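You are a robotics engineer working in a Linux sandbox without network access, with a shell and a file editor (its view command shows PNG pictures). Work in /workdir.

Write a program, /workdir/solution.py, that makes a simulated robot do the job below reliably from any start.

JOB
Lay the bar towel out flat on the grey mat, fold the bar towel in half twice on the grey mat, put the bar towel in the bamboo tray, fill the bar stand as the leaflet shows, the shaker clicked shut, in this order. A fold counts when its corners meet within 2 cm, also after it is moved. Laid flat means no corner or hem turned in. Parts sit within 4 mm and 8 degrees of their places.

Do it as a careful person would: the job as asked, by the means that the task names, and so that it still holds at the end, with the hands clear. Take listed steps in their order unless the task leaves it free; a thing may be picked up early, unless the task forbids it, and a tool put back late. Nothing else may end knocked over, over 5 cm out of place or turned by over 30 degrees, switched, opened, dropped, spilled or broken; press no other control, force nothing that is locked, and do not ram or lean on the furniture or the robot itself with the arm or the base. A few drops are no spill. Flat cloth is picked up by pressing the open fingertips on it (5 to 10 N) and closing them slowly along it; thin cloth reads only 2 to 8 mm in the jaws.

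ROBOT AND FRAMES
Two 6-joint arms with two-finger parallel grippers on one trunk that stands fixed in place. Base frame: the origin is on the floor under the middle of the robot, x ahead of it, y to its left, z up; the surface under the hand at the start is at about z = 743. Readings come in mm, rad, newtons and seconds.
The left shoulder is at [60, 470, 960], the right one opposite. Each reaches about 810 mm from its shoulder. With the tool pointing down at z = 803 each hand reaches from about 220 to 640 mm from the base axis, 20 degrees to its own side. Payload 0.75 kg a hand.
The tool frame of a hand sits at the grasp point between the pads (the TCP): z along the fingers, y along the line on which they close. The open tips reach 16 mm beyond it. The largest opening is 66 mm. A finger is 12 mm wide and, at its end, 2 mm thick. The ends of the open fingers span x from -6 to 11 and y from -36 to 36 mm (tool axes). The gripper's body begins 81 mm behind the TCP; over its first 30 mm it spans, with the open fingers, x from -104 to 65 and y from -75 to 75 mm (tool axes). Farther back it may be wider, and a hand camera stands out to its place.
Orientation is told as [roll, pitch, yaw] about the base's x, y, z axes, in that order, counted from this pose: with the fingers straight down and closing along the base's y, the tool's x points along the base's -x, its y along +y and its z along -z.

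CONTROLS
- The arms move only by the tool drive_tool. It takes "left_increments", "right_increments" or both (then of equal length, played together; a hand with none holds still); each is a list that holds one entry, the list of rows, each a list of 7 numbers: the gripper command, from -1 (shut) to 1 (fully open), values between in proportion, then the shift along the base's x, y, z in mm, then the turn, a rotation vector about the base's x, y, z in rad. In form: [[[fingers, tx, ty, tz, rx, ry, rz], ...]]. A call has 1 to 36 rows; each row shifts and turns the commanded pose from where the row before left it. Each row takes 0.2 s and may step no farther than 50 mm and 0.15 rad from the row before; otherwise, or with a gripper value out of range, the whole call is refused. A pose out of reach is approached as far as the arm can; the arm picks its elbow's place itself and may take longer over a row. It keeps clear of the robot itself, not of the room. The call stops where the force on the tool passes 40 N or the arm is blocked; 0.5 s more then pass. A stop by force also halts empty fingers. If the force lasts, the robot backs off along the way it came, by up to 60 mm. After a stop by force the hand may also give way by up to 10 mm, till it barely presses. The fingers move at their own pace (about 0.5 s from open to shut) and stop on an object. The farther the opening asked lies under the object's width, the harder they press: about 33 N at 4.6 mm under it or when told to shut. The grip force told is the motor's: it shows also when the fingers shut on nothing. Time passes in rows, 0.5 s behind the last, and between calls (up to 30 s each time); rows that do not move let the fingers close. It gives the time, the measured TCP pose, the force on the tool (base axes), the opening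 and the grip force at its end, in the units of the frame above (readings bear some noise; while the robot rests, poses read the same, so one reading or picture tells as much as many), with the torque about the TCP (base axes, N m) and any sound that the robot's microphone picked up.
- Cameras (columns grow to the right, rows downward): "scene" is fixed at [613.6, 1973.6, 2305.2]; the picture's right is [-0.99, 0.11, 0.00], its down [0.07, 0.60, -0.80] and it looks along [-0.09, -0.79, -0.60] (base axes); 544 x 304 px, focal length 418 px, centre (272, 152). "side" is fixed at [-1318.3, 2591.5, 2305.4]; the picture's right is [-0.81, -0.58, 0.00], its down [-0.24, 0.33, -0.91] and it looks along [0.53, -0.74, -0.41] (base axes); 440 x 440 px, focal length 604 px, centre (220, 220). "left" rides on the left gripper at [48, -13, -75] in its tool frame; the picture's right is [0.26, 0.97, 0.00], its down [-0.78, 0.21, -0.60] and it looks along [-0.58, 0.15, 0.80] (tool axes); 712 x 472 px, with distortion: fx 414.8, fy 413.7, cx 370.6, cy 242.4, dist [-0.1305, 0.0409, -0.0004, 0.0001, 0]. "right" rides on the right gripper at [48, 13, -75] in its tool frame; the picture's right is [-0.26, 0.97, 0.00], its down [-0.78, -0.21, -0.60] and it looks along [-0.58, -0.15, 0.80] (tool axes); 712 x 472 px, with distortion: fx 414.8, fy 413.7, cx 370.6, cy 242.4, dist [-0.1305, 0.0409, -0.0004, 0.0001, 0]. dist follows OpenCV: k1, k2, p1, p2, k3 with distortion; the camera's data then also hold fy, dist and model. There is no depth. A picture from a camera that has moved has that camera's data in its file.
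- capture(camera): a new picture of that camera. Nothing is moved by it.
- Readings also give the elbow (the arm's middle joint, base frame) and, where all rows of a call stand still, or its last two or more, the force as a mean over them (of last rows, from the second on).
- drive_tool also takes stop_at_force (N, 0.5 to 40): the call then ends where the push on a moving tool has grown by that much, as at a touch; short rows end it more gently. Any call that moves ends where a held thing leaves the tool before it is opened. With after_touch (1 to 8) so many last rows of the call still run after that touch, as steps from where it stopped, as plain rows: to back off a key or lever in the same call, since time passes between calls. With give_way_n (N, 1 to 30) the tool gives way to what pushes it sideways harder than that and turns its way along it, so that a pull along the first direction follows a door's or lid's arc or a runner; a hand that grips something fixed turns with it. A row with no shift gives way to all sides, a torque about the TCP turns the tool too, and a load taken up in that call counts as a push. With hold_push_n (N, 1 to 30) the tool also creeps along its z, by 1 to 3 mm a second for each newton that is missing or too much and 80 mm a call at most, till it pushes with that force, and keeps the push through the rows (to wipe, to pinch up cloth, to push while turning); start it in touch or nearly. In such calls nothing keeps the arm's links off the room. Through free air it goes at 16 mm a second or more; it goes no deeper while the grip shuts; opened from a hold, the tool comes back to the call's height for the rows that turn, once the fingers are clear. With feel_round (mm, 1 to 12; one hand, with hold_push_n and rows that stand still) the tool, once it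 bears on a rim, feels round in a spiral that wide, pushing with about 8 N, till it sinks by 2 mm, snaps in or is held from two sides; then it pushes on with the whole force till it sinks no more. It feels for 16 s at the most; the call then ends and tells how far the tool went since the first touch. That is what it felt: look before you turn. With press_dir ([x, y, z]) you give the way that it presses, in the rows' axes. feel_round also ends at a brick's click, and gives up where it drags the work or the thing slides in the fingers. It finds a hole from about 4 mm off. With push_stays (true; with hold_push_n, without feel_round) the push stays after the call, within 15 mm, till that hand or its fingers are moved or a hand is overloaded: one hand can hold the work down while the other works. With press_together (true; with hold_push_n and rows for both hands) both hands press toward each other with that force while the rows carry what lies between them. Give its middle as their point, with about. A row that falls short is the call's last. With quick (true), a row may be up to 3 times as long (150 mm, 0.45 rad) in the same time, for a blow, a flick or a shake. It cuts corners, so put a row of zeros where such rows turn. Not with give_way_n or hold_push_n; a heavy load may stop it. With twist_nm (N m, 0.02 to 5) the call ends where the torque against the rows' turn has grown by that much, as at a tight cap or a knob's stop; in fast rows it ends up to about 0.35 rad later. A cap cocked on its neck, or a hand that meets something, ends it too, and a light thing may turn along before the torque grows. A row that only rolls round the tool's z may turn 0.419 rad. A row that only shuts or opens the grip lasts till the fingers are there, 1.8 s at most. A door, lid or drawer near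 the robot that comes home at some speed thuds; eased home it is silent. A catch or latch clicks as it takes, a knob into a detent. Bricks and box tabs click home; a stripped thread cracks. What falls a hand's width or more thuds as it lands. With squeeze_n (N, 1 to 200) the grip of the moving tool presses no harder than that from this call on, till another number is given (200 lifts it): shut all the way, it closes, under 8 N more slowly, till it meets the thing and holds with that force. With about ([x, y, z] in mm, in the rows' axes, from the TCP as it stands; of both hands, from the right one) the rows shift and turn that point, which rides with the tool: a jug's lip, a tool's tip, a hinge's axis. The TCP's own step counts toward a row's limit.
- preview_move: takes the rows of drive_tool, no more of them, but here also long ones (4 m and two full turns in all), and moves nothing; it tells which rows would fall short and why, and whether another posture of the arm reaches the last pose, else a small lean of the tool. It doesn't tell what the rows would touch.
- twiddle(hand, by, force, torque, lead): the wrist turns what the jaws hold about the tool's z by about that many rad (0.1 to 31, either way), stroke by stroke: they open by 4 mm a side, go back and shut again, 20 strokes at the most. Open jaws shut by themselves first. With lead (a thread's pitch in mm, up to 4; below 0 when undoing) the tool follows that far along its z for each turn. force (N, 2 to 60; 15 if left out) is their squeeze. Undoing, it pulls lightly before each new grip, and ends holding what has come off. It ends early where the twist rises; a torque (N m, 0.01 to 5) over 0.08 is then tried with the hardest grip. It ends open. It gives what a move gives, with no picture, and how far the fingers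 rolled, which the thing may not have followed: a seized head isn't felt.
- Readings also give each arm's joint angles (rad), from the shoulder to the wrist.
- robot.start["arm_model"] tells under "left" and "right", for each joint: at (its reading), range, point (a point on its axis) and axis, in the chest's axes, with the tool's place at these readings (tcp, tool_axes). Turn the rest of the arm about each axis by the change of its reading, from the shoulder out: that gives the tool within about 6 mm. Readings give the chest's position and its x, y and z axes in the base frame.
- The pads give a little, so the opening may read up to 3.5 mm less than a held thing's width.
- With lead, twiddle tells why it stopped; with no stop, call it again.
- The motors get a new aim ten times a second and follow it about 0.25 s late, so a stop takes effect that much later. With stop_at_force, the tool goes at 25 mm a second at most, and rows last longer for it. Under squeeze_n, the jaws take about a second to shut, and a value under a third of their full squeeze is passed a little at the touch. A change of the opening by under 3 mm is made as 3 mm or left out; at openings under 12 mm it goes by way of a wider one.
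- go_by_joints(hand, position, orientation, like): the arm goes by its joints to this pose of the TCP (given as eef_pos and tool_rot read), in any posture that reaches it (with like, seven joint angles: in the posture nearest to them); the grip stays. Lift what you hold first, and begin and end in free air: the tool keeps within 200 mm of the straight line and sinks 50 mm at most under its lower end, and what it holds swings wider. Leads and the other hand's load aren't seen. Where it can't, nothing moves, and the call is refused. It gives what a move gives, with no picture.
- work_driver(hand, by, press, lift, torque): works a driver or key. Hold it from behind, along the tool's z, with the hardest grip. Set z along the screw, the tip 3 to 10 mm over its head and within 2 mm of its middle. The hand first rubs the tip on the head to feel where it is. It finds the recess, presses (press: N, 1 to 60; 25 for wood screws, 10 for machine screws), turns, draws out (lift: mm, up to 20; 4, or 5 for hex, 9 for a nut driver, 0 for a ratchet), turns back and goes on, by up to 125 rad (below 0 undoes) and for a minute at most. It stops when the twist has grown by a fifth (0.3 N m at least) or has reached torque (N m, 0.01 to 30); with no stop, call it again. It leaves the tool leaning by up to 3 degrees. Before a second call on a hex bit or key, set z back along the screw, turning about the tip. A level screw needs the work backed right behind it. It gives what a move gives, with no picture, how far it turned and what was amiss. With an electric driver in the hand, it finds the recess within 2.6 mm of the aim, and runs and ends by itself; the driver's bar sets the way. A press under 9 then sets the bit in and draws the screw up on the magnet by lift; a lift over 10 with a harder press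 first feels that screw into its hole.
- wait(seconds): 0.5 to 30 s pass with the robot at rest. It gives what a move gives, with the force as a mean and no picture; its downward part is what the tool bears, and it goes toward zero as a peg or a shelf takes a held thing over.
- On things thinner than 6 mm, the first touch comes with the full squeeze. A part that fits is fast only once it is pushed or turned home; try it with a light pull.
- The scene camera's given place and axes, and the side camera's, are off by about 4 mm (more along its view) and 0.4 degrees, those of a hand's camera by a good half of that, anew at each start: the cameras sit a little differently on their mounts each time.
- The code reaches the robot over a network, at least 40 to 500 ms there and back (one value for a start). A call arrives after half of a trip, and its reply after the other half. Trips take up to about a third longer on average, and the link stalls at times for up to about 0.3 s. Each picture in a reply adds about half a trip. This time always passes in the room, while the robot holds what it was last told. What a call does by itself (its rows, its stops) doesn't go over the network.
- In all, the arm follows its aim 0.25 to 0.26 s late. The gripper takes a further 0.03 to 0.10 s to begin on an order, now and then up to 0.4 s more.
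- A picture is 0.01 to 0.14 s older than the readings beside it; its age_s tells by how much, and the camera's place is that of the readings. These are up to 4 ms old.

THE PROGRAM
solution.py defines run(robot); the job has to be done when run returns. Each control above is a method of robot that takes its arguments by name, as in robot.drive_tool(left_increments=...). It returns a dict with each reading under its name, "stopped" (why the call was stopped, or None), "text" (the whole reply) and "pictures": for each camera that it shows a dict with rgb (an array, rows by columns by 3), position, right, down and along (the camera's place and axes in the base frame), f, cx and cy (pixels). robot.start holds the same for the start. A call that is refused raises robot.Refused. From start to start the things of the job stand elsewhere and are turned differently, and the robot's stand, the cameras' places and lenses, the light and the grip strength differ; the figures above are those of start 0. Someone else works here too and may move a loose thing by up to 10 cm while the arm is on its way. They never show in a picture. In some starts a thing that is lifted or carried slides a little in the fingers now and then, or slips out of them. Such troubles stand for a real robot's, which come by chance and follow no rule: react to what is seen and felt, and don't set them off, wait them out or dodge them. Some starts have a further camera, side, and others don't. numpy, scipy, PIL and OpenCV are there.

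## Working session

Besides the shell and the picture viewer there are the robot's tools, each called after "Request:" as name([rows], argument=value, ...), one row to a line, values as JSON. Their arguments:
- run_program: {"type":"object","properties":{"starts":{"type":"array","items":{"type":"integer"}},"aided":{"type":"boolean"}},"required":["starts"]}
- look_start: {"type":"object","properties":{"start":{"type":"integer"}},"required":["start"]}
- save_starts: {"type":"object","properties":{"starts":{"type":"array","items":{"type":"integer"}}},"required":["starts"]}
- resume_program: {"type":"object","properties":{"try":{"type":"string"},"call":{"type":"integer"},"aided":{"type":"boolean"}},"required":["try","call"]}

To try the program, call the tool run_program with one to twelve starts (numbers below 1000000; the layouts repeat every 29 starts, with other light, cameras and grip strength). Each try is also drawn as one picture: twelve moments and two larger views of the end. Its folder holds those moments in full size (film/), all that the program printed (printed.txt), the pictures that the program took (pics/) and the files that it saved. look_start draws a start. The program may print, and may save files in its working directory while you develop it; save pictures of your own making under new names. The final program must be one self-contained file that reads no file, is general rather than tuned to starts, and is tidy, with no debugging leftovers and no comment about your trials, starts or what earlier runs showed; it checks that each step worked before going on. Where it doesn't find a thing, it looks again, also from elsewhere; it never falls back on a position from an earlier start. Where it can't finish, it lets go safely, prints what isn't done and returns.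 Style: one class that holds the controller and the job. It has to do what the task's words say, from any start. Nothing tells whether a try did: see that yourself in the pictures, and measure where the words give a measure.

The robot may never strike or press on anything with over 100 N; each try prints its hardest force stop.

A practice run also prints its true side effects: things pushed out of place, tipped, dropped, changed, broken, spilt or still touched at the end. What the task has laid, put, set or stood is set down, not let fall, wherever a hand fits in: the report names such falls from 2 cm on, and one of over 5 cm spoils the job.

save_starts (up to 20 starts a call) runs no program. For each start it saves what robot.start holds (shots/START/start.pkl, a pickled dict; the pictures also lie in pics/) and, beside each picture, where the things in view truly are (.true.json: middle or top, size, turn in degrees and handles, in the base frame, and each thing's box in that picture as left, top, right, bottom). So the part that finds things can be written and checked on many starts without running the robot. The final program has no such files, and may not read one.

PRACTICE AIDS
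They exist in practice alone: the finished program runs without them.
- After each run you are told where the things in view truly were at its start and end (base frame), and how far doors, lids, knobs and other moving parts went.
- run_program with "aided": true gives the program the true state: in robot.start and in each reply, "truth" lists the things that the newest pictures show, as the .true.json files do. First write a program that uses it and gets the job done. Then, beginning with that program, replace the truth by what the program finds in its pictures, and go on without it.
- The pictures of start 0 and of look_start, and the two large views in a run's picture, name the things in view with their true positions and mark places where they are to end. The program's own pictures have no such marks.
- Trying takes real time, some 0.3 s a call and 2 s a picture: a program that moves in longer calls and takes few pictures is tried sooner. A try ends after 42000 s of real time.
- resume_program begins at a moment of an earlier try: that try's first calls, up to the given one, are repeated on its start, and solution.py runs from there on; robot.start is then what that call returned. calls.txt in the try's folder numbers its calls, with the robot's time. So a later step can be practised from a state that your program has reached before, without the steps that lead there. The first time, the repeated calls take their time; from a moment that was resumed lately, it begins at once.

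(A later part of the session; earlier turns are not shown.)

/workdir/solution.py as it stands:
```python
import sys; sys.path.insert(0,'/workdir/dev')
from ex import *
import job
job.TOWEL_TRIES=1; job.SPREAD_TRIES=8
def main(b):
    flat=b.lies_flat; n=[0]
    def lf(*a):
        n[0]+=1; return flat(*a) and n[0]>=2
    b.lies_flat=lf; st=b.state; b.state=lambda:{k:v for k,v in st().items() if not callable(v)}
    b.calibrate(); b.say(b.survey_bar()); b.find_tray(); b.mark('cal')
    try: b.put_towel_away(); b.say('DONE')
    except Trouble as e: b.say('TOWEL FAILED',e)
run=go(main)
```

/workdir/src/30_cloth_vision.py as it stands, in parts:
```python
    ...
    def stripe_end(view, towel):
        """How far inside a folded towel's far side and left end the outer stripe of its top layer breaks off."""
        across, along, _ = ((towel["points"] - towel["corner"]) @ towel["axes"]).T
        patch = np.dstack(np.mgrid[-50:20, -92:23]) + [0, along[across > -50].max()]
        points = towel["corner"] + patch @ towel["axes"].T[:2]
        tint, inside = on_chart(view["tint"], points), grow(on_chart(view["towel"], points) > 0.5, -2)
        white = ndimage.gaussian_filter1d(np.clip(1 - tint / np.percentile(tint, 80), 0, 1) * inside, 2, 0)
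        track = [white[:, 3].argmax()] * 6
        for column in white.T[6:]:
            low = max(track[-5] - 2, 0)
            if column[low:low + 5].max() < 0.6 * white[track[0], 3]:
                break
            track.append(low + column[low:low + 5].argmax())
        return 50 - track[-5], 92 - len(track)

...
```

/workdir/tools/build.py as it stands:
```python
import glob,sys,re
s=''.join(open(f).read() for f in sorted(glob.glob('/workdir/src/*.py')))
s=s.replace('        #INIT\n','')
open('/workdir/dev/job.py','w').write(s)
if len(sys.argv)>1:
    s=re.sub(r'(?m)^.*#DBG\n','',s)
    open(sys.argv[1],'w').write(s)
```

```bash
cd /workdir && python3 tools/build.py solution.py && cmp solution.py fallback_122.py
```

```text
(no output)
```

```bash
cd /workdir && cat dev/full.py dev/lays.py dev/rig.py; cat tools/ov.py tools/tips.py tools/pleat.py
```

```text
import sys; sys.path.insert(0,'/workdir/dev')
from ex import *
import job
job.TOWEL_TRIES=3; job.SPREAD_TRIES=10
def main(b):
    b.calibrate(); b.say(b.survey_bar()); b.find_tray(); b.mark('cal')
    try: b.put_towel_away(); b.say('DONE')
    except Trouble as e: b.say('TOWEL FAILED',e)
    b.mark('bar'); b.fill_stand(); b.say('BAR DONE'); b.clear_hands()
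run=go(main)
import sys; sys.path.insert(0,'/workdir/dev')
from ex import *
import job
job.TOWEL_TRIES=1; job.SPREAD_TRIES=8
def main(b):
    flat=b.lies_flat; n=[0]
    def lf(*a):
        n[0]+=1; return flat(*a) and n[0]>=2
    b.lies_flat=lf; st=b.state; b.state=lambda:{k:v for k,v in st().items() if not callable(v)}
    b.calibrate(); b.say(b.survey_bar()); b.find_tray(); b.mark('cal')
    try: b.put_towel_away(); b.say('DONE')
    except Trouble as e: b.say('TOWEL FAILED',e)
run=go(main)
import os
os.environ['OMP_NUM_THREADS']='1'; os.environ['OPENBLAS_NUM_THREADS']='1'
import sys,pickle,time,traceback,re,glob
from job import *
cv2.setNumThreads(1)
np.set_printoptions(precision=1,suppress=True,linewidth=220)
def mine(b,p): return (np.array(p,float)-b.truth['grey mat']['top'])@turn(-b.mat_yaw*UP)+b.mat
class Tap:
    def __init__(s,robot,rig): s._r=robot; s._g=rig; s.start=robot.start; s.Refused=robot.Refused
    def __getattr__(s,n):
        def f(**k):
            t=time.time(); o=getattr(s._r,n)(**k); g=s._g; g.n+=1
            if n!='capture': pickle.dump((g.n,n,k,{a:b for a,b in o.items() if a not in('truth','pictures','text')}),open('calls.pkl','ab'))
            if o.get('truth'): g.truth.update({x['name']:x for x in o['truth']})
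            if n!='capture' and 'time' in o:
                hs=[h for h in HANDS if h+'_increments' in k]
                snd=[l for l in o['text'].split('\n') if re.search('sound|heard|click|thud|short|felt|feel',l)]
                print(g.n,n,{a:b for a,b in k.items() if 'incr' not in a},'t',o['time'],'real',round(time.time()-t),*[(h[0],len(k[h+'_increments'][0]),o[h+'_eef_pos'],o[h+'_contact_force'],o[h+'_finger_gap']) for h in hs],o['stopped'] or '',snd or '',file=g.calls,flush=True)
            return o
        return f
class Rig(Bartender):
    def __init__(s,robot,state=None):
        s.n=0; s.truth={x['name']:x for x in robot.start.get('truth',[])}
        s.out=open('out.txt','w'); s.calls=open('moves.txt','w'); os.makedirs('v',exist_ok=True)
        s.start_no=int(re.search(r'start(\d+)',os.getcwd()).group(1))
        if state:
            s.__dict__.update(pickle.load(open(state,'rb'))); s.robot=Tap(robot,s); s.now=robot.start if 'left_eef_pos' in robot.start else s.now
        else: super().__init__(Tap(robot,s))
        pickle.dump((s.n,'start',{},{a:b for a,b in s.now.items() if a not in('truth','pictures','text')}),open('calls.pkl','wb'))
    def say(s,*a): print(f'[{s.n}]',*[np.round(x,2) if isinstance(x,float) else x for x in a],file=s.out,flush=True)
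    def state(s): return {k:v for k,v in s.__dict__.items() if k not in('robot','out','calls')}
    def mark(s,name):
        pickle.dump(s.state(),open(f'state_{s.n}_{name}.pkl','wb')); s.say('MARK',name,'t',s.now.get('time'))
    def look(s,hand):
        v=super().look(hand); w={k:x for k,x in v.items() if k!='rgb'}; w['png']=cv2.imencode('.jpg',v['rgb'][...,::-1],[1,97,cv2.IMWRITE_JPEG_SAMPLING_FACTOR,cv2.IMWRITE_JPEG_SAMPLING_FACTOR_444])[1]; w['truth']=dict(s.truth)
        pickle.dump(w,open(f'v/{s.n:04d}_{hand}.pkl','wb')); v['n']=s.n; return v
    def corners(s): return mine(s,s.truth['bar towel']['own_corners'])
    def tw(s):
        t=s.truth.get('bar towel')
        if t: s.say('   TRUE',np.round(s.corners()-s.mat).astype(int).tolist(),t['lies_open'],t['top_z'],{k:v for k,v in t.items() if k not in('name','centre','corners','own_corners','lies_open','top_z','box')} or '')
def loadv(f):
    v=pickle.load(open(f,'rb')); v['rgb']=cv2.imdecode(v['png'],1)[...,::-1].copy(); v['file']=f; v['n']=int(os.path.basename(f)[:4]); return v
class Off(Bartender):
    def __init__(s,f):
        if os.path.isdir(f): f=sorted(glob.glob(f+'/state_*.pkl'),key=os.path.getmtime)[-1]
        s.__dict__.update(pickle.load(open(f,'rb')))
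    def say(s,*a): print(*a)
    def tw(s): pass
    def mark(s,n): pass
def _tr(s,name): return [t for n,t in s.truth.items() if n.endswith(name)][0]
def _foot(s,name):
    t=_tr(s,name); return mine(s,t['centre'])-PROFILES[name][-1,0]/2*UP
def _off(s,name,foot):
    try: return foot-_foot(s,name)
    except Exception: return ''
for c in (Rig,Off): c.tr=_tr; c.foot=_foot; c.off=_off
def calls(d):
    f=open(d+'/calls.pkl','rb'); o=[]
    while True:
        try: o.append(pickle.load(f))
        except EOFError: return o
Off.corners=Rig.corners
# ov.py RUN : one-line-ish overview per start
import sys,re,glob,numpy as np
for d in sorted(glob.glob(f'/workdir/runs/{sys.argv[1]}_start*')):
    o=[];T=None
    for l in open(d+'/out.txt'):
        m=re.match(r'\[(\d+)\] +(.*)',l.rstrip())
        if not m:
            if 'Error' in l: o.append(l.strip())
            continue
        n,t=m[1],m[2]
        if t.startswith('TRUE'): T=np.array(eval(t[5:t.index(']]')+2])); op=t[t.index(']]')+2:].split()[0]
        D=lambda: int(np.linalg.norm(T[:,None,:2]-T[None,:,:2],axis=-1).max()) if T is not None else -1
        if t.startswith('any corner'): o.append(f'{n}:A{t.split()[3]}')
        elif t.startswith('end len'): o.append('t%d'%float(t.split()[2]))
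        elif t.startswith('flap'): o.append('W'+t.split()[1])
        elif t.startswith('MARK laid'): o.append('L')
        elif t.startswith('MARK flat'): o.append(f'{n}:FLAT({op if T is not None else ""})')
        elif t.startswith('short'): o.append(f'{n}:d{D()}{t[6:].replace(" ","")}')
        elif t.startswith('Trouble'): o.append(f'{n}!'+' '.join(t.split(':')[1].replace('the ','').split()[-5:])+'!')
        elif t.startswith(('DONE','TOWEL FAILED','BAR DONE')): o.append(t[:12]+'\n   ')
    print(d.split('start')[1],' '.join(o).strip())
# tips.py GLOB.. : every inspection of a laid towel: per corner (nl nr fl fr) true index, score, true shortfall along diagonal, z
import sys,re,glob,numpy as np
for d in sorted(sum((glob.glob('/workdir/runs/'+g) for g in sys.argv[1:]),[])):
    L=open(d+'/out.txt').read().split('\n'); T=None
    def TT(l): return np.array(eval(l[l.index('[['):l.index(']]')+2]),float)
    for i,l in enumerate(L):
        if 'TRUE' in l: T=TT(l)
        if 'flat?' in l and T is not None:
            sc=eval(l.split('?')[1].rsplit(' ',1)[0]); off=float(l.split()[-1])
            if off>40: continue
            m=T.mean(0); idx=[int(((T-m)@[a,b,0]).argmax()) for a in(-1,1) for b in(1,-1)]
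            def short(k):
                o=[j for j in range(4) if j!=k]; P=T[:,:2]; opp=(k+2)%4; p=P[(k+1)%4]+P[(k+3)%4]-P[opp]; u=(p-P[opp]); u/=np.linalg.norm(u); return 463.6-np.linalg.norm(P[k]-P[opp])
            s='%-8s%4s '%(d[15:].replace('start',''),l[1:l.index(']')])+' '.join('c%d:%3d z%-2d'%(k,c,T[k,2]) for k,c in zip(idx,sc))+' dg02 %2d dg13 %2d'%(short(0),short(1))
            if 'MARK flat' in L[i+1]:
                j=next((j for j in range(i,len(L)) if 'MARK f1' in L[j]),None)
                if j: t=TT(next(x for x in L[j:] if 'TRUE' in x)); s+=' F1 L%s R%s'%((t[idx[2]]-t[idx[0]])[:2].astype(int).tolist(),(t[idx[3]]-t[idx[1]])[:2].astype(int).tolist())
            print(s)
# pleat.py GLOB.. : fold-1 pinch: stops, true offset from the middle line, and lengths of top/bottom layer from the fingers
import sys; sys.path[:0]=['/workdir/dev']
from rig import *
for d in sorted(sum((glob.glob('/workdir/runs/'+g) for g in sys.argv[1:]),[])):
    b=Off(d); C=calls(d); L=open(d+'/out.txt').read().split('\n'); T=None
    TT=lambda l:np.array(eval(l[l.index('[['):l.index(']]')+2]),float)+b.mat
    for i,l in enumerate(L):
        if 'TRUE' in l: T=TT(l)
        if 'MARK flat' in l:
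            n=int(l[1:l.index(']')]); j=next((j for j in range(i,i+6) if 'MARK f1' in L[j]),None)
            if not j: continue
            m=int(L[j][1:L[j].index(']')]); t=TT(L[j+1]); cs=[c for c in C if n<c[0]<=m]
            P=[c for c in cs if 'hold_push_n' in c[2]]; s=''
            for h in HANDS:
                nr,fr=[int(((T-T.mean(0))@[a,SIDE[h],0]).argmax()) for a in(-1,1)]
                b.now=P[0][3]; off=(b.tip(h)-T[fr])@unit(T[fr]-T[nr])+137; ins=-SIDE[h]*(b.tip(h)-(T[fr]+T[nr])/2)[1]
                b.now=cs[-3][3]; s+=' %s off%3.0f in%3.0f g%.1f top%4.0f bot%4.0f |'%(h[0],off,ins,b.gap(h),t[fr,0]-b.tip(h)[0],t[nr,0]-b.tip(h)[0])
            print('%-8s'%d[14:].replace('start',''),s,[(c[3]['stopped'].split('(')[1][0],round(c[3]['right_finger_gap'])) for c in P if c[3]['stopped']] or '')
```

```bash
cd /workdir && python3 tools/tips.py '121_*' '123_*' && python3 tools/ov.py 123; for s in 262 264; do grep -A30 'MARK flat' runs/123_start$s/out.txt | grep -E 'TRUE|MARK|short' | cut -c1-130; done
```

```text
21_215   176 c1: 84 z5  c2: 76 z1  c0: 81 z1  c3: 88 z11 dg02  5 dg13  1 F1 L[1, -3] R[0, -1]
21_216   136 c1: 84 z4  c2: 80 z1  c0: 80 z1  c3: 82 z1  dg02  0 dg13 -1 F1 L[2, 3] R[0, 1]
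21_217   144 c3: 82 z3  c0: 83 z3  c2: 83 z1  c1: 83 z1  dg02  3 dg13  0 F1 L[-1, 1] R[1, 1]
21_218   177 c3: 85 z5  c0: 82 z1  c2: 82 z9  c1: 87 z1  dg02  9 dg13 -1 F1 L[-1, 3] R[-6, 2]
21_219   118 c1: 80 z3  c2: 83 z1  c0: 82 z1  c3: 85 z1  dg02 -2 dg13  3 F1 L[1, 4] R[0, 2]
21_220   122 c1: 78 z8  c2: 65 z2  c0: 87 z1  c3: 77 z1  dg02  1 dg13  7 F1 L[4, 6] R[0, 2]
21_221   122 c1: 39 z1  c2: 87 z1  c0: 79 z1  c3: 83 z1  dg02 -1 dg13  7 F1 L[0, 3] R[-1, 2]
21_222   121 c1: 86 z1  c2: 84 z2  c0: 80 z6  c3: 84 z3  dg02  6 dg13 -2 F1 L[1, -5] R[2, -1]
21_232   122 c1: 80 z2  c2: 64 z1  c0: 82 z1  c3: 83 z1  dg02  5 dg13  0 F1 L[-1, 2] R[0, 0]
21_233   121 c1: 79 z3  c2: 64 z4  c0: 79 z1  c3: 82 z1  dg02  8 dg13  2 F1 L[-2, 3] R[1, 3]
21_234   121 c1: 86 z6  c2: 83 z1  c0: 83 z1  c3: 84 z2  dg02  0 dg13 -1 F1 L[2, 5] R[1, 1]
21_235   130 c1: 83 z1  c2: 88 z2  c0: 85 z2  c3: 85 z1  dg02  1 dg13 -1 F1 L[1, 4] R[1, -1]
23_244   184 c1: 84 z4  c2: 85 z1  c0: 80 z4  c3: 73 z1  dg02  1 dg13  0
23_244   226 c0: 87 z4  c3:  9 z12 c1: 82 z1  c2: 85 z-2 dg02  7 dg13 31
23_244   257 c1: 83 z5  c2: 83 z3  c0: 79 z1  c3: 65 z1  dg02 -2 dg13  7 F1 L[8, 4] R[-5, 3]
23_246   219 c2: 77 z4  c1: 64 z1  c3: 79 z1  c0: 76 z1  dg02  1 dg13 23
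23_246   251 c3: 56 z17 c0: 81 z7  c2: 83 z6  c1: 64 z12 dg02  6 dg13 26 F1 L[4, 4] R[-5, 15]
23_248   120 c1: 83 z4  c2: 85 z1  c0: 80 z1  c3: 80 z1  dg02  6 dg13  0
23_248   151 c0: 79 z1  c3: 77 z1  c1: 83 z1  c2: 77 z1  dg02 -5 dg13 -4 F1 L[2, -2] R[0, 3]
23_249   122 c1: 70 z5  c2: 80 z1  c0: 82 z1  c3: 82 z1  dg02  7 dg13  3
23_249   172 c0: 84 z2  c3: 86 z1  c1: 84 z1  c2: 81 z1  dg02  4 dg13  3 F1 L[4, -3] R[1, 2]
23_250   133 c1: 84 z1  c2: 54 z2  c0: 80 z1  c3: 82 z1  dg02  4 dg13  1
23_250   185 c0: 80 z2  c3:-19 z11 c1: 86 z4  c2: 77 z7  dg02 -3 dg13 23
23_250   217 c1: 85 z1  c2: 85 z1  c0: 83 z1  c3: 81 z1  dg02 -2 dg13  2 F1 L[4, 5] R[2, 4]
23_251   149 c1: 77 z4  c2: 62 z13 c0: 83 z1  c3: 86 z11 dg02  8 dg13  7
23_251   191 c0: 77 z7  c3: 85 z1  c1: 85 z1  c2: 84 z1  dg02  4 dg13  2 F1 L[10, 0] R[3, -1]
23_261   122 c1: 87 z4  c2: 78 z6  c0: 83 z1  c3: 81 z2  dg02  5 dg13 11
23_261   153 c0: 82 z6  c3: 82 z1  c1: 79 z1  c2: 75 z1  dg02 -1 dg13 -1
23_262   136 c1: 66 z8  c2: 83 z1  c0: 82 z1  c3: 83 z1  dg02  0 dg13  0
23_262   204 c0:-20 z16 c3: 82 z1  c1: 86 z1  c2: 85 z1  dg02 19 dg13 15
23_262   376 c1: 26 z10 c2: 85 z1  c0: 81 z1  c3: 72 z15 dg02  2 dg13 22 F1 L[2, 5] R[-2, 17]
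23_263   136 c1: 80 z4  c2: 36 z11 c0: 82 z1  c3: 77 z9  dg02 14 dg13  4
23_263   167 c0: 84 z1  c3: 79 z2  c1: 82 z12 c2: 85 z1  dg02  1 dg13  0 F1 L[0, 3] R[3, 7]
23_264   144 c1: 87 z5  c2: 52 z1  c0: 84 z1  c3: 81 z1  dg02  5 dg13  1
23_264   186 c0: 81 z2  c3:-45 z23 c1: 87 z1  c2: 75 z6  dg02  3 dg13 31
23_264   218 c1: 38 z17 c2: 82 z6  c0: 84 z1  c3: 64 z1  dg02  6 dg13 18
23_264   249 c0: 71 z1  c3:-100 z18 c1: 79 z1  c2: 81 z1  dg02  4 dg13 16 F1 L[3, -13] R[-14, -11]
23_265   121 c1: 84 z2  c2: 87 z2  c0: 85 z1  c3: 80 z1  dg02  1 dg13  1
23_265   151 c0: 71 z1  c3: 79 z1  c1: 87 z1  c2: 84 z1  dg02  0 dg13  5 F1 L[4, 0] R[0, 1]
23_266   153 c1: 85 z3  c2: 87 z3  c0: 85 z1  c3: 83 z1  dg02  2 dg13 -1
23_266   185 c0: 82 z2  c3: 80 z3  c1: 89 z1  c2: 85 z1  dg02 -5 dg13  4 F1 L[35, -18] R[-7, -23]
244 72:A30 t222 84!end in an open corner! 97:A46 t346 t347 t353 122!end in an open corner! 135:A30 t424 W-1 L L L 257:FLAT(1.0) 284:d369[0,4] 289:d359[0,3] 296:d20[-1,8] 315:d10[-2,1] DONE
246 70:A30 t328 t344 t339 t357 W-1 121:A30 W1 135!flap does not lie open! 148:A30 t432 t410 t404 t439 W-1 L L 251:FLAT(0.97) 281:d373[-1,4] 286:d360[0,3] 293:d6[-4,2] 312:d25[-7,12] DONE
248 70:A30 t415 W1 L L 151:FLAT(1.0) 178:d378[1,4] 183:d369[1,5] 190:d17[-2,10] 209:d15[-4,6] DONE
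249 72:A30 t411 W1 L L 172:FLAT(0.99) 199:d374[-1,3] 204:d369[0,4] 211:d13[-3,6] 230:d14[-3,4] DONE
250 72:A30 t396 W1 L L L 217:FLAT(1.0) 245:d375[1,4] 250:d367[1,4] 257:d6[-3,2] 276:d4[-1,0] DONE
251 72:A30 t399 t378 t399 t402 t364 W-1 L L 191:FLAT(0.99) 222:d374[2,4] 227:d369[-1,7] 234:d19[1,6] 253:d16[1,6] DONE
261 72:A30 t393 W1 L L 153:FLAT(1.0) 162!is not in left hand! TOWEL FAILED
262 72:A30 t405 t399 t401 W1 L 186!is not in right hand! 232!is not in right hand! 251:A30 t379 t387 W1 297!is not in right hand! 316:A30 t367 W1 L 376:FLAT(1.0) 403:d368[0,5] 408:d368[0,5] 415:d22[-7,6] 434:d21[-6,10] DONE
263 72:A30 t417 t415 t419 W1 L L 167:FLAT(1.0) 195:d374[2,3] 200:d363[2,3] 207:d14[-1,4] 226:d7[-2,0] DONE
264 72:A30 t396 t404 t388 t391 W1 L L L L 249:FLAT(0.99) 276:d378[-1,11] 281:d368[-1,12] 288:d25[-4,14] 307:d22[-2,8] DONE
265 72:A30 t391 W1 L L 151:FLAT(0.99) 179:d375[2,3] 184:d369[1,4] 191:d20[-3,6] 210:d6[-1,0] DONE
266 72:A42 t313 84!end in an open corner! 97:A30 t366 t396 W1 L L 185:FLAT(0.98) 213:d397[-1,24] 213!of folded towel falls short! TOWEL FAILED
[376] MARK flat t 630.8
[385] MARK f1 t 672.8
[386]    TRUE [[-13, 180, 6], [-15, 175, 1], [-34, -202, 1], [-36, -185, 17]] 0.5 762.0 
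[392]    TRUE [[-13, 177, 5], [-16, 173, 1], [-36, -204, 7], [-24, -186, 14]] 0.32 861.0 
[395]    TRUE [[-13, 177, 5], [-16, 173, 1], [-43, -202, 4], [-31, -188, 12]] 0.32 852.0 
[403]    TRUE [[-13, 163, 6], [-17, 159, 1], [-24, -205, 7], [-15, -190, 12]] 0.48 781.0 
[403] short [0, 5]
[404]    TRUE [[-13, 163, 6], [-17, 159, 1], [-24, -205, 7], [-15, -190, 12]] 0.48 781.0 
[408]    TRUE [[-1, 2, 6], [-5, 0, 1], [-4, -366, 62], [-2, -352, 77]] 0.47 841.0 
[408] short [0, 5]
[408]    TRUE [[-1, 2, 6], [-5, 0, 1], [-4, -366, 62], [-2, -352, 77]] 0.47 841.0 
[410]    TRUE [[-2, 2, 7], [-5, 0, 1], [-13, -5, 37], [-19, -4, 24]] 0.26 795.0 
[412] MARK f2 t 724.5
[415]    TRUE [[-1, 2, 3], [-4, 1, 1], [4, 3, 13], [-18, -1, 4]] 0.27 767.0 
[415] short [-7, 6]
[425]    TRUE [[-1, 2, 2], [-4, 1, 1], [5, 2, 12], [-18, -1, 4]] 0.25 780.0 
[428] MARK tray t 760.8
[249] MARK flat t 429.5
[258] MARK f1 t 457.6
[259]    TRUE [[-18, 181, 6], [-15, 168, 2], [-52, -202, 6], [-38, -191, 1]] 0.48 762.0 
[265]    TRUE [[-18, 181, 6], [-15, 167, 2], [-41, -200, 14], [-49, -189, 1]] 0.3 859.0 
[268]    TRUE [[-18, 181, 6], [-15, 167, 2], [-40, -199, 13], [-49, -188, 1]] 0.31 857.0 
[276]    TRUE [[-19, 175, 5], [-16, 160, 3], [-25, -203, 19], [-37, -191, 13]] 0.48 786.0 
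[276] short [-1, 11]
[277]    TRUE [[-19, 175, 5], [-16, 160, 3], [-25, -203, 19], [-37, -191, 13]] 0.48 786.0 
[281]    TRUE [[-14, -4, 4], [-11, -18, 3], [-11, -372, 81], [-24, -364, 67]] 0.47 844.0 
[281] short [-1, 12]
[281]    TRUE [[-14, -4, 4], [-11, -18, 3], [-11, -372, 81], [-24, -364, 67]] 0.47 844.0 
[283]    TRUE [[-14, -4, 5], [-11, -18, 3], [-12, -8, 54], [-15, -34, 53]] 0.24 806.0 
[285] MARK f2 t 519.8
[288]    TRUE [[-14, -4, 1], [-10, -17, 3], [-9, 8, 1], [-14, -9, 18]] 0.26 769.0 
[288] short [-4, 14]
[298]    TRUE [[-14, -4, 1], [-10, -15, 2], [-9, 10, 1], [-14, -9, 18]] 0.25 778.0 
[301] MARK tray t 555.4
```

```bash
cd /workdir && python3 tools/ov.py 121; cat tools/layers.py; python3 tools/layers.py '121_*' '123_*' '119_*'
```

```text
215 72:A30 t278 84!end in an open corner! 97:A30 t314 108!end in an open corner! 121:A30 t409 t434 W-1 L 176:FLAT(0.99) 204:d377[1,4] 209:d367[1,4] 216:d13[-1,6] 235:d10[-1,4] DONE
    BAR DONE
216 80:A30 t372 t397 W1 L 136:FLAT(0.99) 163:d374[2,4] 168:d368[1,4] 175:d8[-1,4] 194:d11[-2,7] DONE
    BAR DONE
217 70:A30 t308 81!end in an open corner! 94:A30 t420 W-1 L 144:FLAT(0.99) 171:d374[1,4] 176:d366[2,3] 183:d9[-1,2] 202:d9[-1,0] DONE
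    BAR DONE
218 72:A30 t392 t377 t392 t399 t368 114!end in an open corner! 127:A30 t395 W-1 L 177:FLAT(0.99) 206:d372[2,5] 211:d369[1,5] 218:d8[-1,4] 237:d8[-2,2] DONE
    BAR DONE
219 70:A30 t383 W1 L 118:FLAT(1.0) 145:d375[1,3] 150:d365[1,4] 157:d14[-2,7] 176:d10[-2,6] DONE
    BAR DONE
220 72:A30 t401 W1 L 122:FLAT(1.0) 150:d374[1,3] 155:d359[1,4] 162:d17[-2,7] 181:d10[-3,4] DONE
    BAR DONE
221 72:A30 t395 W1 L 122:FLAT(1.0) 151:d375[1,3] 156:d365[1,4] 163:d11[0,4] 182:d12[-4,6] DONE
    242!dome None [477.2 314.2 793.4]! BAR DONE
222 72:A30 t418 W1 L 121:FLAT(0.99) 148:d376[1,3] 153:d367[1,4] 160:d17[-3,4] 179:d13[-6,6] DONE
    BAR DONE
232 72:A30 t399 W1 L 122:FLAT(1.0) 149:d375[0,4] 154:d366[-1,3] 161:d15[-4,5] 180:d8[-7,4] DONE
    379!place None [359.2 264. 809.5]! BAR DONE
233 72:A30 t399 W1 L 121:FLAT(0.97) 149:d374[2,4] 154:d363[2,4] 161:d6[-3,4] 180:d5[-4,2] DONE
    BAR DONE
234 72:A30 t407 W1 L 121:FLAT(1.0) 150:d373[2,4] 155:d367[2,2] 162:d12[-2,4] 181:d8[-1,4] DONE
    BAR DONE
235 72:A30 t383 t408 W1 L 130:FLAT(0.99) 157:d373[1,3] 162:d365[1,4] 169:d11[0,3] 188:d13[-2,7] DONE
    247!dome None [439.6 317.5 794.3]! BAR DONE
# layers.py GLOB.. : corners by layer (1 bottom..4 top) relative to layer 2, after fold 2 and in the tray
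import sys,re,glob,numpy as np
A=[]
for d in sorted(sum((glob.glob('/workdir/runs/'+g) for g in sys.argv[1:]),[])):
    L=open(d+'/out.txt').read().split('\n')
    def T(i):
        l=next(x for x in L[i:] if 'TRUE' in x); return np.array(eval(l[l.index('[['):l.index(']]')+2]),float)
    def S(i): return next((x.split('short')[1].replace(' ','') for x in L[i:i+8] if 'short [' in x),'[]')
    for i,l in enumerate(L):
        if 'TRUE' in l: tt=T(i)
        if 'MARK flat' in l: m=tt.mean(0); idx=[int(((tt-m)@[a,b,0]).argmax()) for a,b in((-1,1),(1,1),(1,-1),(-1,-1))]
        if 'MARK f1' in l: t=T(i)[idx]; sh=(t[1,1]-t[0,1],t[2,1]-t[3,1])
        if 'MARK f2' in l: t2=T(i)[idx]; s2=S(i)
        if 'pinch' in l: g=l.split(':')[-1].strip(' }')
        if 'MARK tray' in l:
            t3=T(i)[idx]; yaw=float(L[i+1].split()[-1]); c,s=np.cos(yaw),np.sin(yaw); r=(t3-t3[1])@[[c,-s,0],[s,c,0],[0,0,1]]; q=t2-t2[1]
            D=lambda t,k:np.linalg.norm(t[:,None,:k]-t[None,:,:k],axis=-1).max()
            f=lambda r:' '.join('%3d,%3d'%tuple(np.round(r[k,:2])) for k in(0,2,3))
            print('%-7s sh%3d%3d | %s d%2d %-7s| g%-4s %s z%2d d%2d/%2d %s'%(d[15:].replace('start',''),*sh,f(q),D(t2,2),s2,g,f(r),r[3,2],D(t3,2),D(t3,3),S(i)))
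            A.append(np.r_[q[[0,2,3],:2].ravel(),r[[0,2,3],:2].ravel()])
A=np.array(A); np.set_printoptions(precision=1,suppress=True,linewidth=200); print(np.median(A,0)); print(1.48*np.median(abs(A-np.median(A,0)),0))
19_204  sh  1  0 |  -2,  3   8,  7   8,  4 d10 [-1,5] | g7.9   -1,  0   4,  3   8, -9 z 3 d12/13 [-2,8]
19_205  sh  4  5 |   2, -1   6, 15   6, 11 d16 [-1,2] | g4.7    1,  0   5,  4   5,  1 z 3 d 6/ 6 [-2,2]
19_206  sh  0  1 |   0,  4   3,  8   1,  2 d 8 [-2,4] | g9.0    1,  1   2,  2   0,-10 z 4 d12/12 [-1,6]
19_207  sh  3  4 |   0,  1   4, 15   5, 14 d15 [-3,6] | g3.7    0,  1   2,  6   2,  5 z 7 d 6/10 [-1,2]
19_208  sh -3  1 |   1,  5   4,  7   5,  2 d 8 [-1,2] | g4.0    1,  4   5,  6  19,-11 z-1 d24/24 [-9,11]
19_209  sh  2  0 |  -5,  3   2,  2   2, -7 d12 [-2,7] | g3.4   -3,  1   2,  0   2, -8 z10 d10/15 [-3,3]
19_211  sh  1  0 | -33,  0  10, -1   5, -7 d43 [-3,4] | g11.1 -33, -3   9, -3   6, -7 z15 d42/42 [-2,4]
19_212  sh  4  9 |  -1,  1  -6, -3   1, -5 d 7 [-3,10]| g8.0    0, -2   4, -1   3, -2 z13 d 4/15 [-5,0]
19_213  sh  2  5 |   1,  2   5,  7   7,  4 d 8 [-2,4] | g3.6    1,  1   2,  0   3, -1 z 4 d 3/ 5 [-4,2]
21_215  sh -3 -1 |  -2,  7   0, 13   2,  3 d13 [-1,6] | g3.7    1,  2  -1,  8   1, -2 z 3 d10/10 [-1,4]
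21_216  sh  3  1 |   0,  1   5,  7   6,  1 d 8 [-1,4] | g3.8    0,  0   6,  4  10, -6 z 3 d11/12 [-2,7]
21_217  sh  1  1 |   1,  2   8,  4   9,  1 d 9 [-1,2] | g9.0    2,  0   8,  0   9, -4 z 6 d 9/11 [-1,0]
21_218  sh  3  2 |   0,  0   6,  4   8,  2 d 8 [-1,4] | g11.0   0, -1   6,  0   8, -2 z 3 d 8/10 [-2,2]
21_219  sh  4  2 |  -1,  1  -1, 14   0,  8 d14 [-2,7] | g7.0    0, -2  -3,  8   0, -2 z 4 d10/10 [-2,6]
21_220  sh  6  2 |  -3, -2  -1, 15  -1, 11 d17 [-2,7] | g4.8   -2, -2  -2,  7   1, -3 z 4 d10/10 [-3,4]
21_221  sh  3  2 |   0,  0   1, 11   1,  7 d11 [0,4]  | g3.5    0, -2   1,  6   3, -6 z 4 d12/12 [-4,6]
21_222  sh -5 -1 |   0,  6   6, 16   5, 10 d17 [-3,4] | g3.1    1,  2   5,  7  10, -6 z 9 d13/16 [-6,6]
21_232  sh  2  0 |   2, -1   9, 12  10,  8 d15 [-4,5] | g3.2    0, -1   4,  5   8, -3 z 2 d 8/ 8 [-7,4]
21_233  sh  3  3 |   2,  0   4,  5   4,  2 d 6 [-3,4] | g4.3    2,  0   5,  3   5,  0 z 2 d 5/ 5 [-4,2]
21_234  sh  5  1 |  -2, -1   7,  8   8,  5 d12 [-2,4] | g7.1    0, -4   6,  2   7, -5 z 3 d 8/ 9 [-1,4]
21_235  sh  4 -1 |  -1,  1  -3, 11  -2,  7 d11 [0,3]  | g10.0  -1, -1  -3,  7   0, -6 z 3 d13/13 [-2,7]
23_244  sh  4  3 |  -2,  1   1, 20   6, 15 d20 [-1,8] | g4.8   -1,  0   7,  2   9, -1 z 8 d10/13 [-2,1]
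23_246  sh  4 15 |  -2,  1  -1,  1   4, -2 d 6 [-4,2] | g5.8    0, -1   1,  3  17,-17 z11 d25/27 [-7,12]
23_248  sh -2  3 |   1,  4   2, 17   1,  9 d17 [-2,10]| g3.2    1,  1  -2,  9   1, -6 z 4 d15/15 [-4,6]
23_249  sh -3  2 |  -3,  4   8,  2   9, -2 d13 [-3,6] | g8.1   -2,  1   7,  2   9, -8 z 4 d14/15 [-3,4]
23_250  sh  5  4 |  -2, -2   4,  1   3,  0 d 6 [-3,2] | g4.8   -1, -3   3, -3   1, -2 z 6 d 4/ 8 [-1,0]
23_251  sh  0 -1 |  -9,  3  10,  6   7,  0 d19 [1,6]  | g3.8   -7,  1   9,  5   8, -5 z 3 d16/16 [1,6]
23_262  sh  5 17 |  -3, -1 -17, -3   5,  1 d22 [-7,6] | g9.5   -1, -2  -7, -2  12,-13 z 8 d21/22 [-6,10]
23_263  sh  3  7 |  -2, -1   8,  9   9,  8 d14 [-1,4] | g6.1   -2, -1   5,  1   4, -1 z 3 d 7/ 7 [-2,0]
23_264  sh-13-11 |  -4, 13   1, 25  -4,  8 d25 [-4,14]| g8.1   -3,  9  -2, 15  -8, -7 z16 d22/27 [-2,8]
23_265  sh  0  1 |  -4,  3   1, 20   3, 13 d20 [-3,6] | g4.7   -3,  0   0,  6   1,  4 z 3 d 6/ 7 [-1,0]
[-1.   1.   4.   8.   5.   4.   0.   0.   3.8  3.2  5.  -5. ]
[1.5 3.  4.4 8.9 4.4 5.9 1.5 1.5 3.4 4.3 5.6 4.5]
```

```bash
cd /workdir && cat > tools/f2c.py <<'EOF'
# f2c.py GLOB.. : fold 2 result against what was known
import sys,re,glob,numpy as np
np.set_printoptions(precision=2,suppress=True,linewidth=200)
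A=[]
num=lambda s:[float(x) for x in re.findall(r'-?\d+\.?\d*(?:e-?\d+)?',s)]
for d in sorted(sum((glob.glob('/workdir/runs/'+g) for g in sys.argv[1:]),[])):
    L=open(d+'/out.txt').read().split('\n')
    def T(i):
        l=next(x for x in L[i:] if 'TRUE' in x); return np.array(eval(l[l.index('[['):l.index(']]')+2]),float)
    for i,l in enumerate(L):
        if 'TRUE' in l: tt=T(i)
        if 'MARK flat' in l: m=tt.mean(0); idx=[int(((tt-m)@[a,b,0]).argmax()) for a,b in((-1,1),(1,1),(1,-1),(-1,-1))]
        if '] held' in l: across,bite,g=num(l.split('held')[1])
        if 'left end' in l: e=num(l.split('end')[1]); t0=T(i)[idx]
        if 'flipped' in l: f=num(l.split('flipped')[1]); t1=T(i)[idx]
        if 'MARK f2' in l:
            t2=T(i)[idx]; q=t2-t2[1]; top=float(next(x for x in L[i:] if 'TRUE' in x).split()[-1]); R=num(next(x for x in L[i:] if 'RECT' in x).split('RECT')[1])
            print('%-7s bite%3.0f g%.1f tip%s yaw%5.2f end-c2 %s flip3 %s 4 %s | y3 %3d y4 %3d x3 %3d x4 %3d top %d moved %s'%(d[15:].replace('start',''),bite,g,np.round(f[:3]).astype(int),e[3],np.round(e[:2]-t0[1,:2]).astype(int),(t1[2]-t1[1]).astype(int),(t1[3]-t1[1]).astype(int),q[2,1],q[3,1],q[2,0],q[3,0],top,(t2[1]-t0[1])[:2].astype(int)),R)
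            A.append([bite,g,*f[:3],e[1]-t0[1,1],q[2,1],q[3,1]])
A=np.array(A); print(np.corrcoef(A.T)[-2:])
EOF
python3 tools/f2c.py '121_*' '123_*' '119_*'
```

```text
19_203  bite 46 g2.0 tip[ 0  1 21] yaw 0.06 end-c2 [-54 -41] flip3 [12  3 14] 4 [-18  -9  44] | y3   6 y4   9 x3  14 x4 -20 top 773 moved [0 0] [141.0, 178.0, 7.0]
19_204  bite 40 g2.2 tip[ 0  4 19] yaw 0.01 end-c2 [-48 -42] flip3 [ 4  1 27] 4 [ 3 -4 32] | y3   7 y4   4 x3   8 x4   8 top 761 moved [0 0] [141.0, 181.0, 9.0]
19_205  bite 39 g2.1 tip[ 1  2 21] yaw 0.04 end-c2 [-49 -39] flip3 [-2  2 42] 4 [ 0 -9 51] | y3  15 y4  11 x3   6 x4   6 top 762 moved [0 0] [135.0, 183.0, 8.0]
19_206  bite 44 g2.0 tip[ 3  4 19] yaw 0.05 end-c2 [-53 -41] flip3 [-7  6 14] 4 [  2 -13  34] | y3   8 y4   2 x3   3 x4   1 top 762 moved [0 0] [131.0, 180.0, 3.0]
19_207  bite 45 g2.0 tip[ 1  7 28] yaw 0.06 end-c2 [-49 -43] flip3 [-7  7 41] 4 [  0 -10  63] | y3  15 y4  14 x3   4 x4   5 top 762 moved [0 0] [134.0, 183.0, 7.0]
19_208  bite 36 g2.2 tip[ 0  2 21] yaw 0.05 end-c2 [-49 -36] flip3 [-2  4 20] 4 [  5 -27  43] | y3   7 y4   2 x3   4 x4   5 top 758 moved [0 0] [136.0, 182.0, 7.0]
19_209  bite 46 g2.2 tip[ 0 -1 23] yaw 0.05 end-c2 [-49 -44] flip3 [-17  -3  27] 4 [ -2 -31  56] | y3   2 y4  -7 x3   2 x4   2 top 758 moved [1 0] [137.0, 184.0, 6.0]
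19_210  bite 39 g2.3 tip[ 0  3 21] yaw 0.04 end-c2 [-48 -28] flip3 [ 7 -5 47] 4 [  7 -24  36] | y3  27 y4   7 x3  -4 x4   4 top 763 moved [1 2] [142.0, 181.0, 20.0]
19_211  bite 38 g2.2 tip[ 0  2 21] yaw 0.05 end-c2 [-47 -42] flip3 [-4 -2 16] 4 [  6 -23  42] | y3  -1 y4  -7 x3  10 x4   5 top 766 moved [0 0] [133.0, 183.0, 6.0]
19_212  bite 42 g2.2 tip[-2  0 20] yaw 0.03 end-c2 [-49 -38] flip3 [-18  -1  16] 4 [ 1 -6 34] | y3  -3 y4  -5 x3  -6 x4   1 top 776 moved [0 2] [136.0, 185.0, 7.0]
19_213  bite 41 g2.2 tip[ 2  2 21] yaw 0.03 end-c2 [-49 -39] flip3 [  7 -12  33] 4 [ 10 -24  39] | y3   7 y4   4 x3   5 x4   7 top 760 moved [0 0] [137.0, 181.0, 5.0]
21_215  bite 38 g2.0 tip[-1 -1 18] yaw 0.05 end-c2 [-51 -37] flip3 [-10   1  44] 4 [ -5 -12  45] | y3  13 y4   3 x3   0 x4   2 top 760 moved [0 0] [133.0, 184.0, 4.0]Traceback (most recent call last):
  File "/workdir/tools/f2c.py", line 13, in <module>
    if '] held' in l: across,bite,g=num(l.split('held')[1])
                      ^^^^^^^^^^^^^
ValueError: too many values to unpack (expected 3)
```

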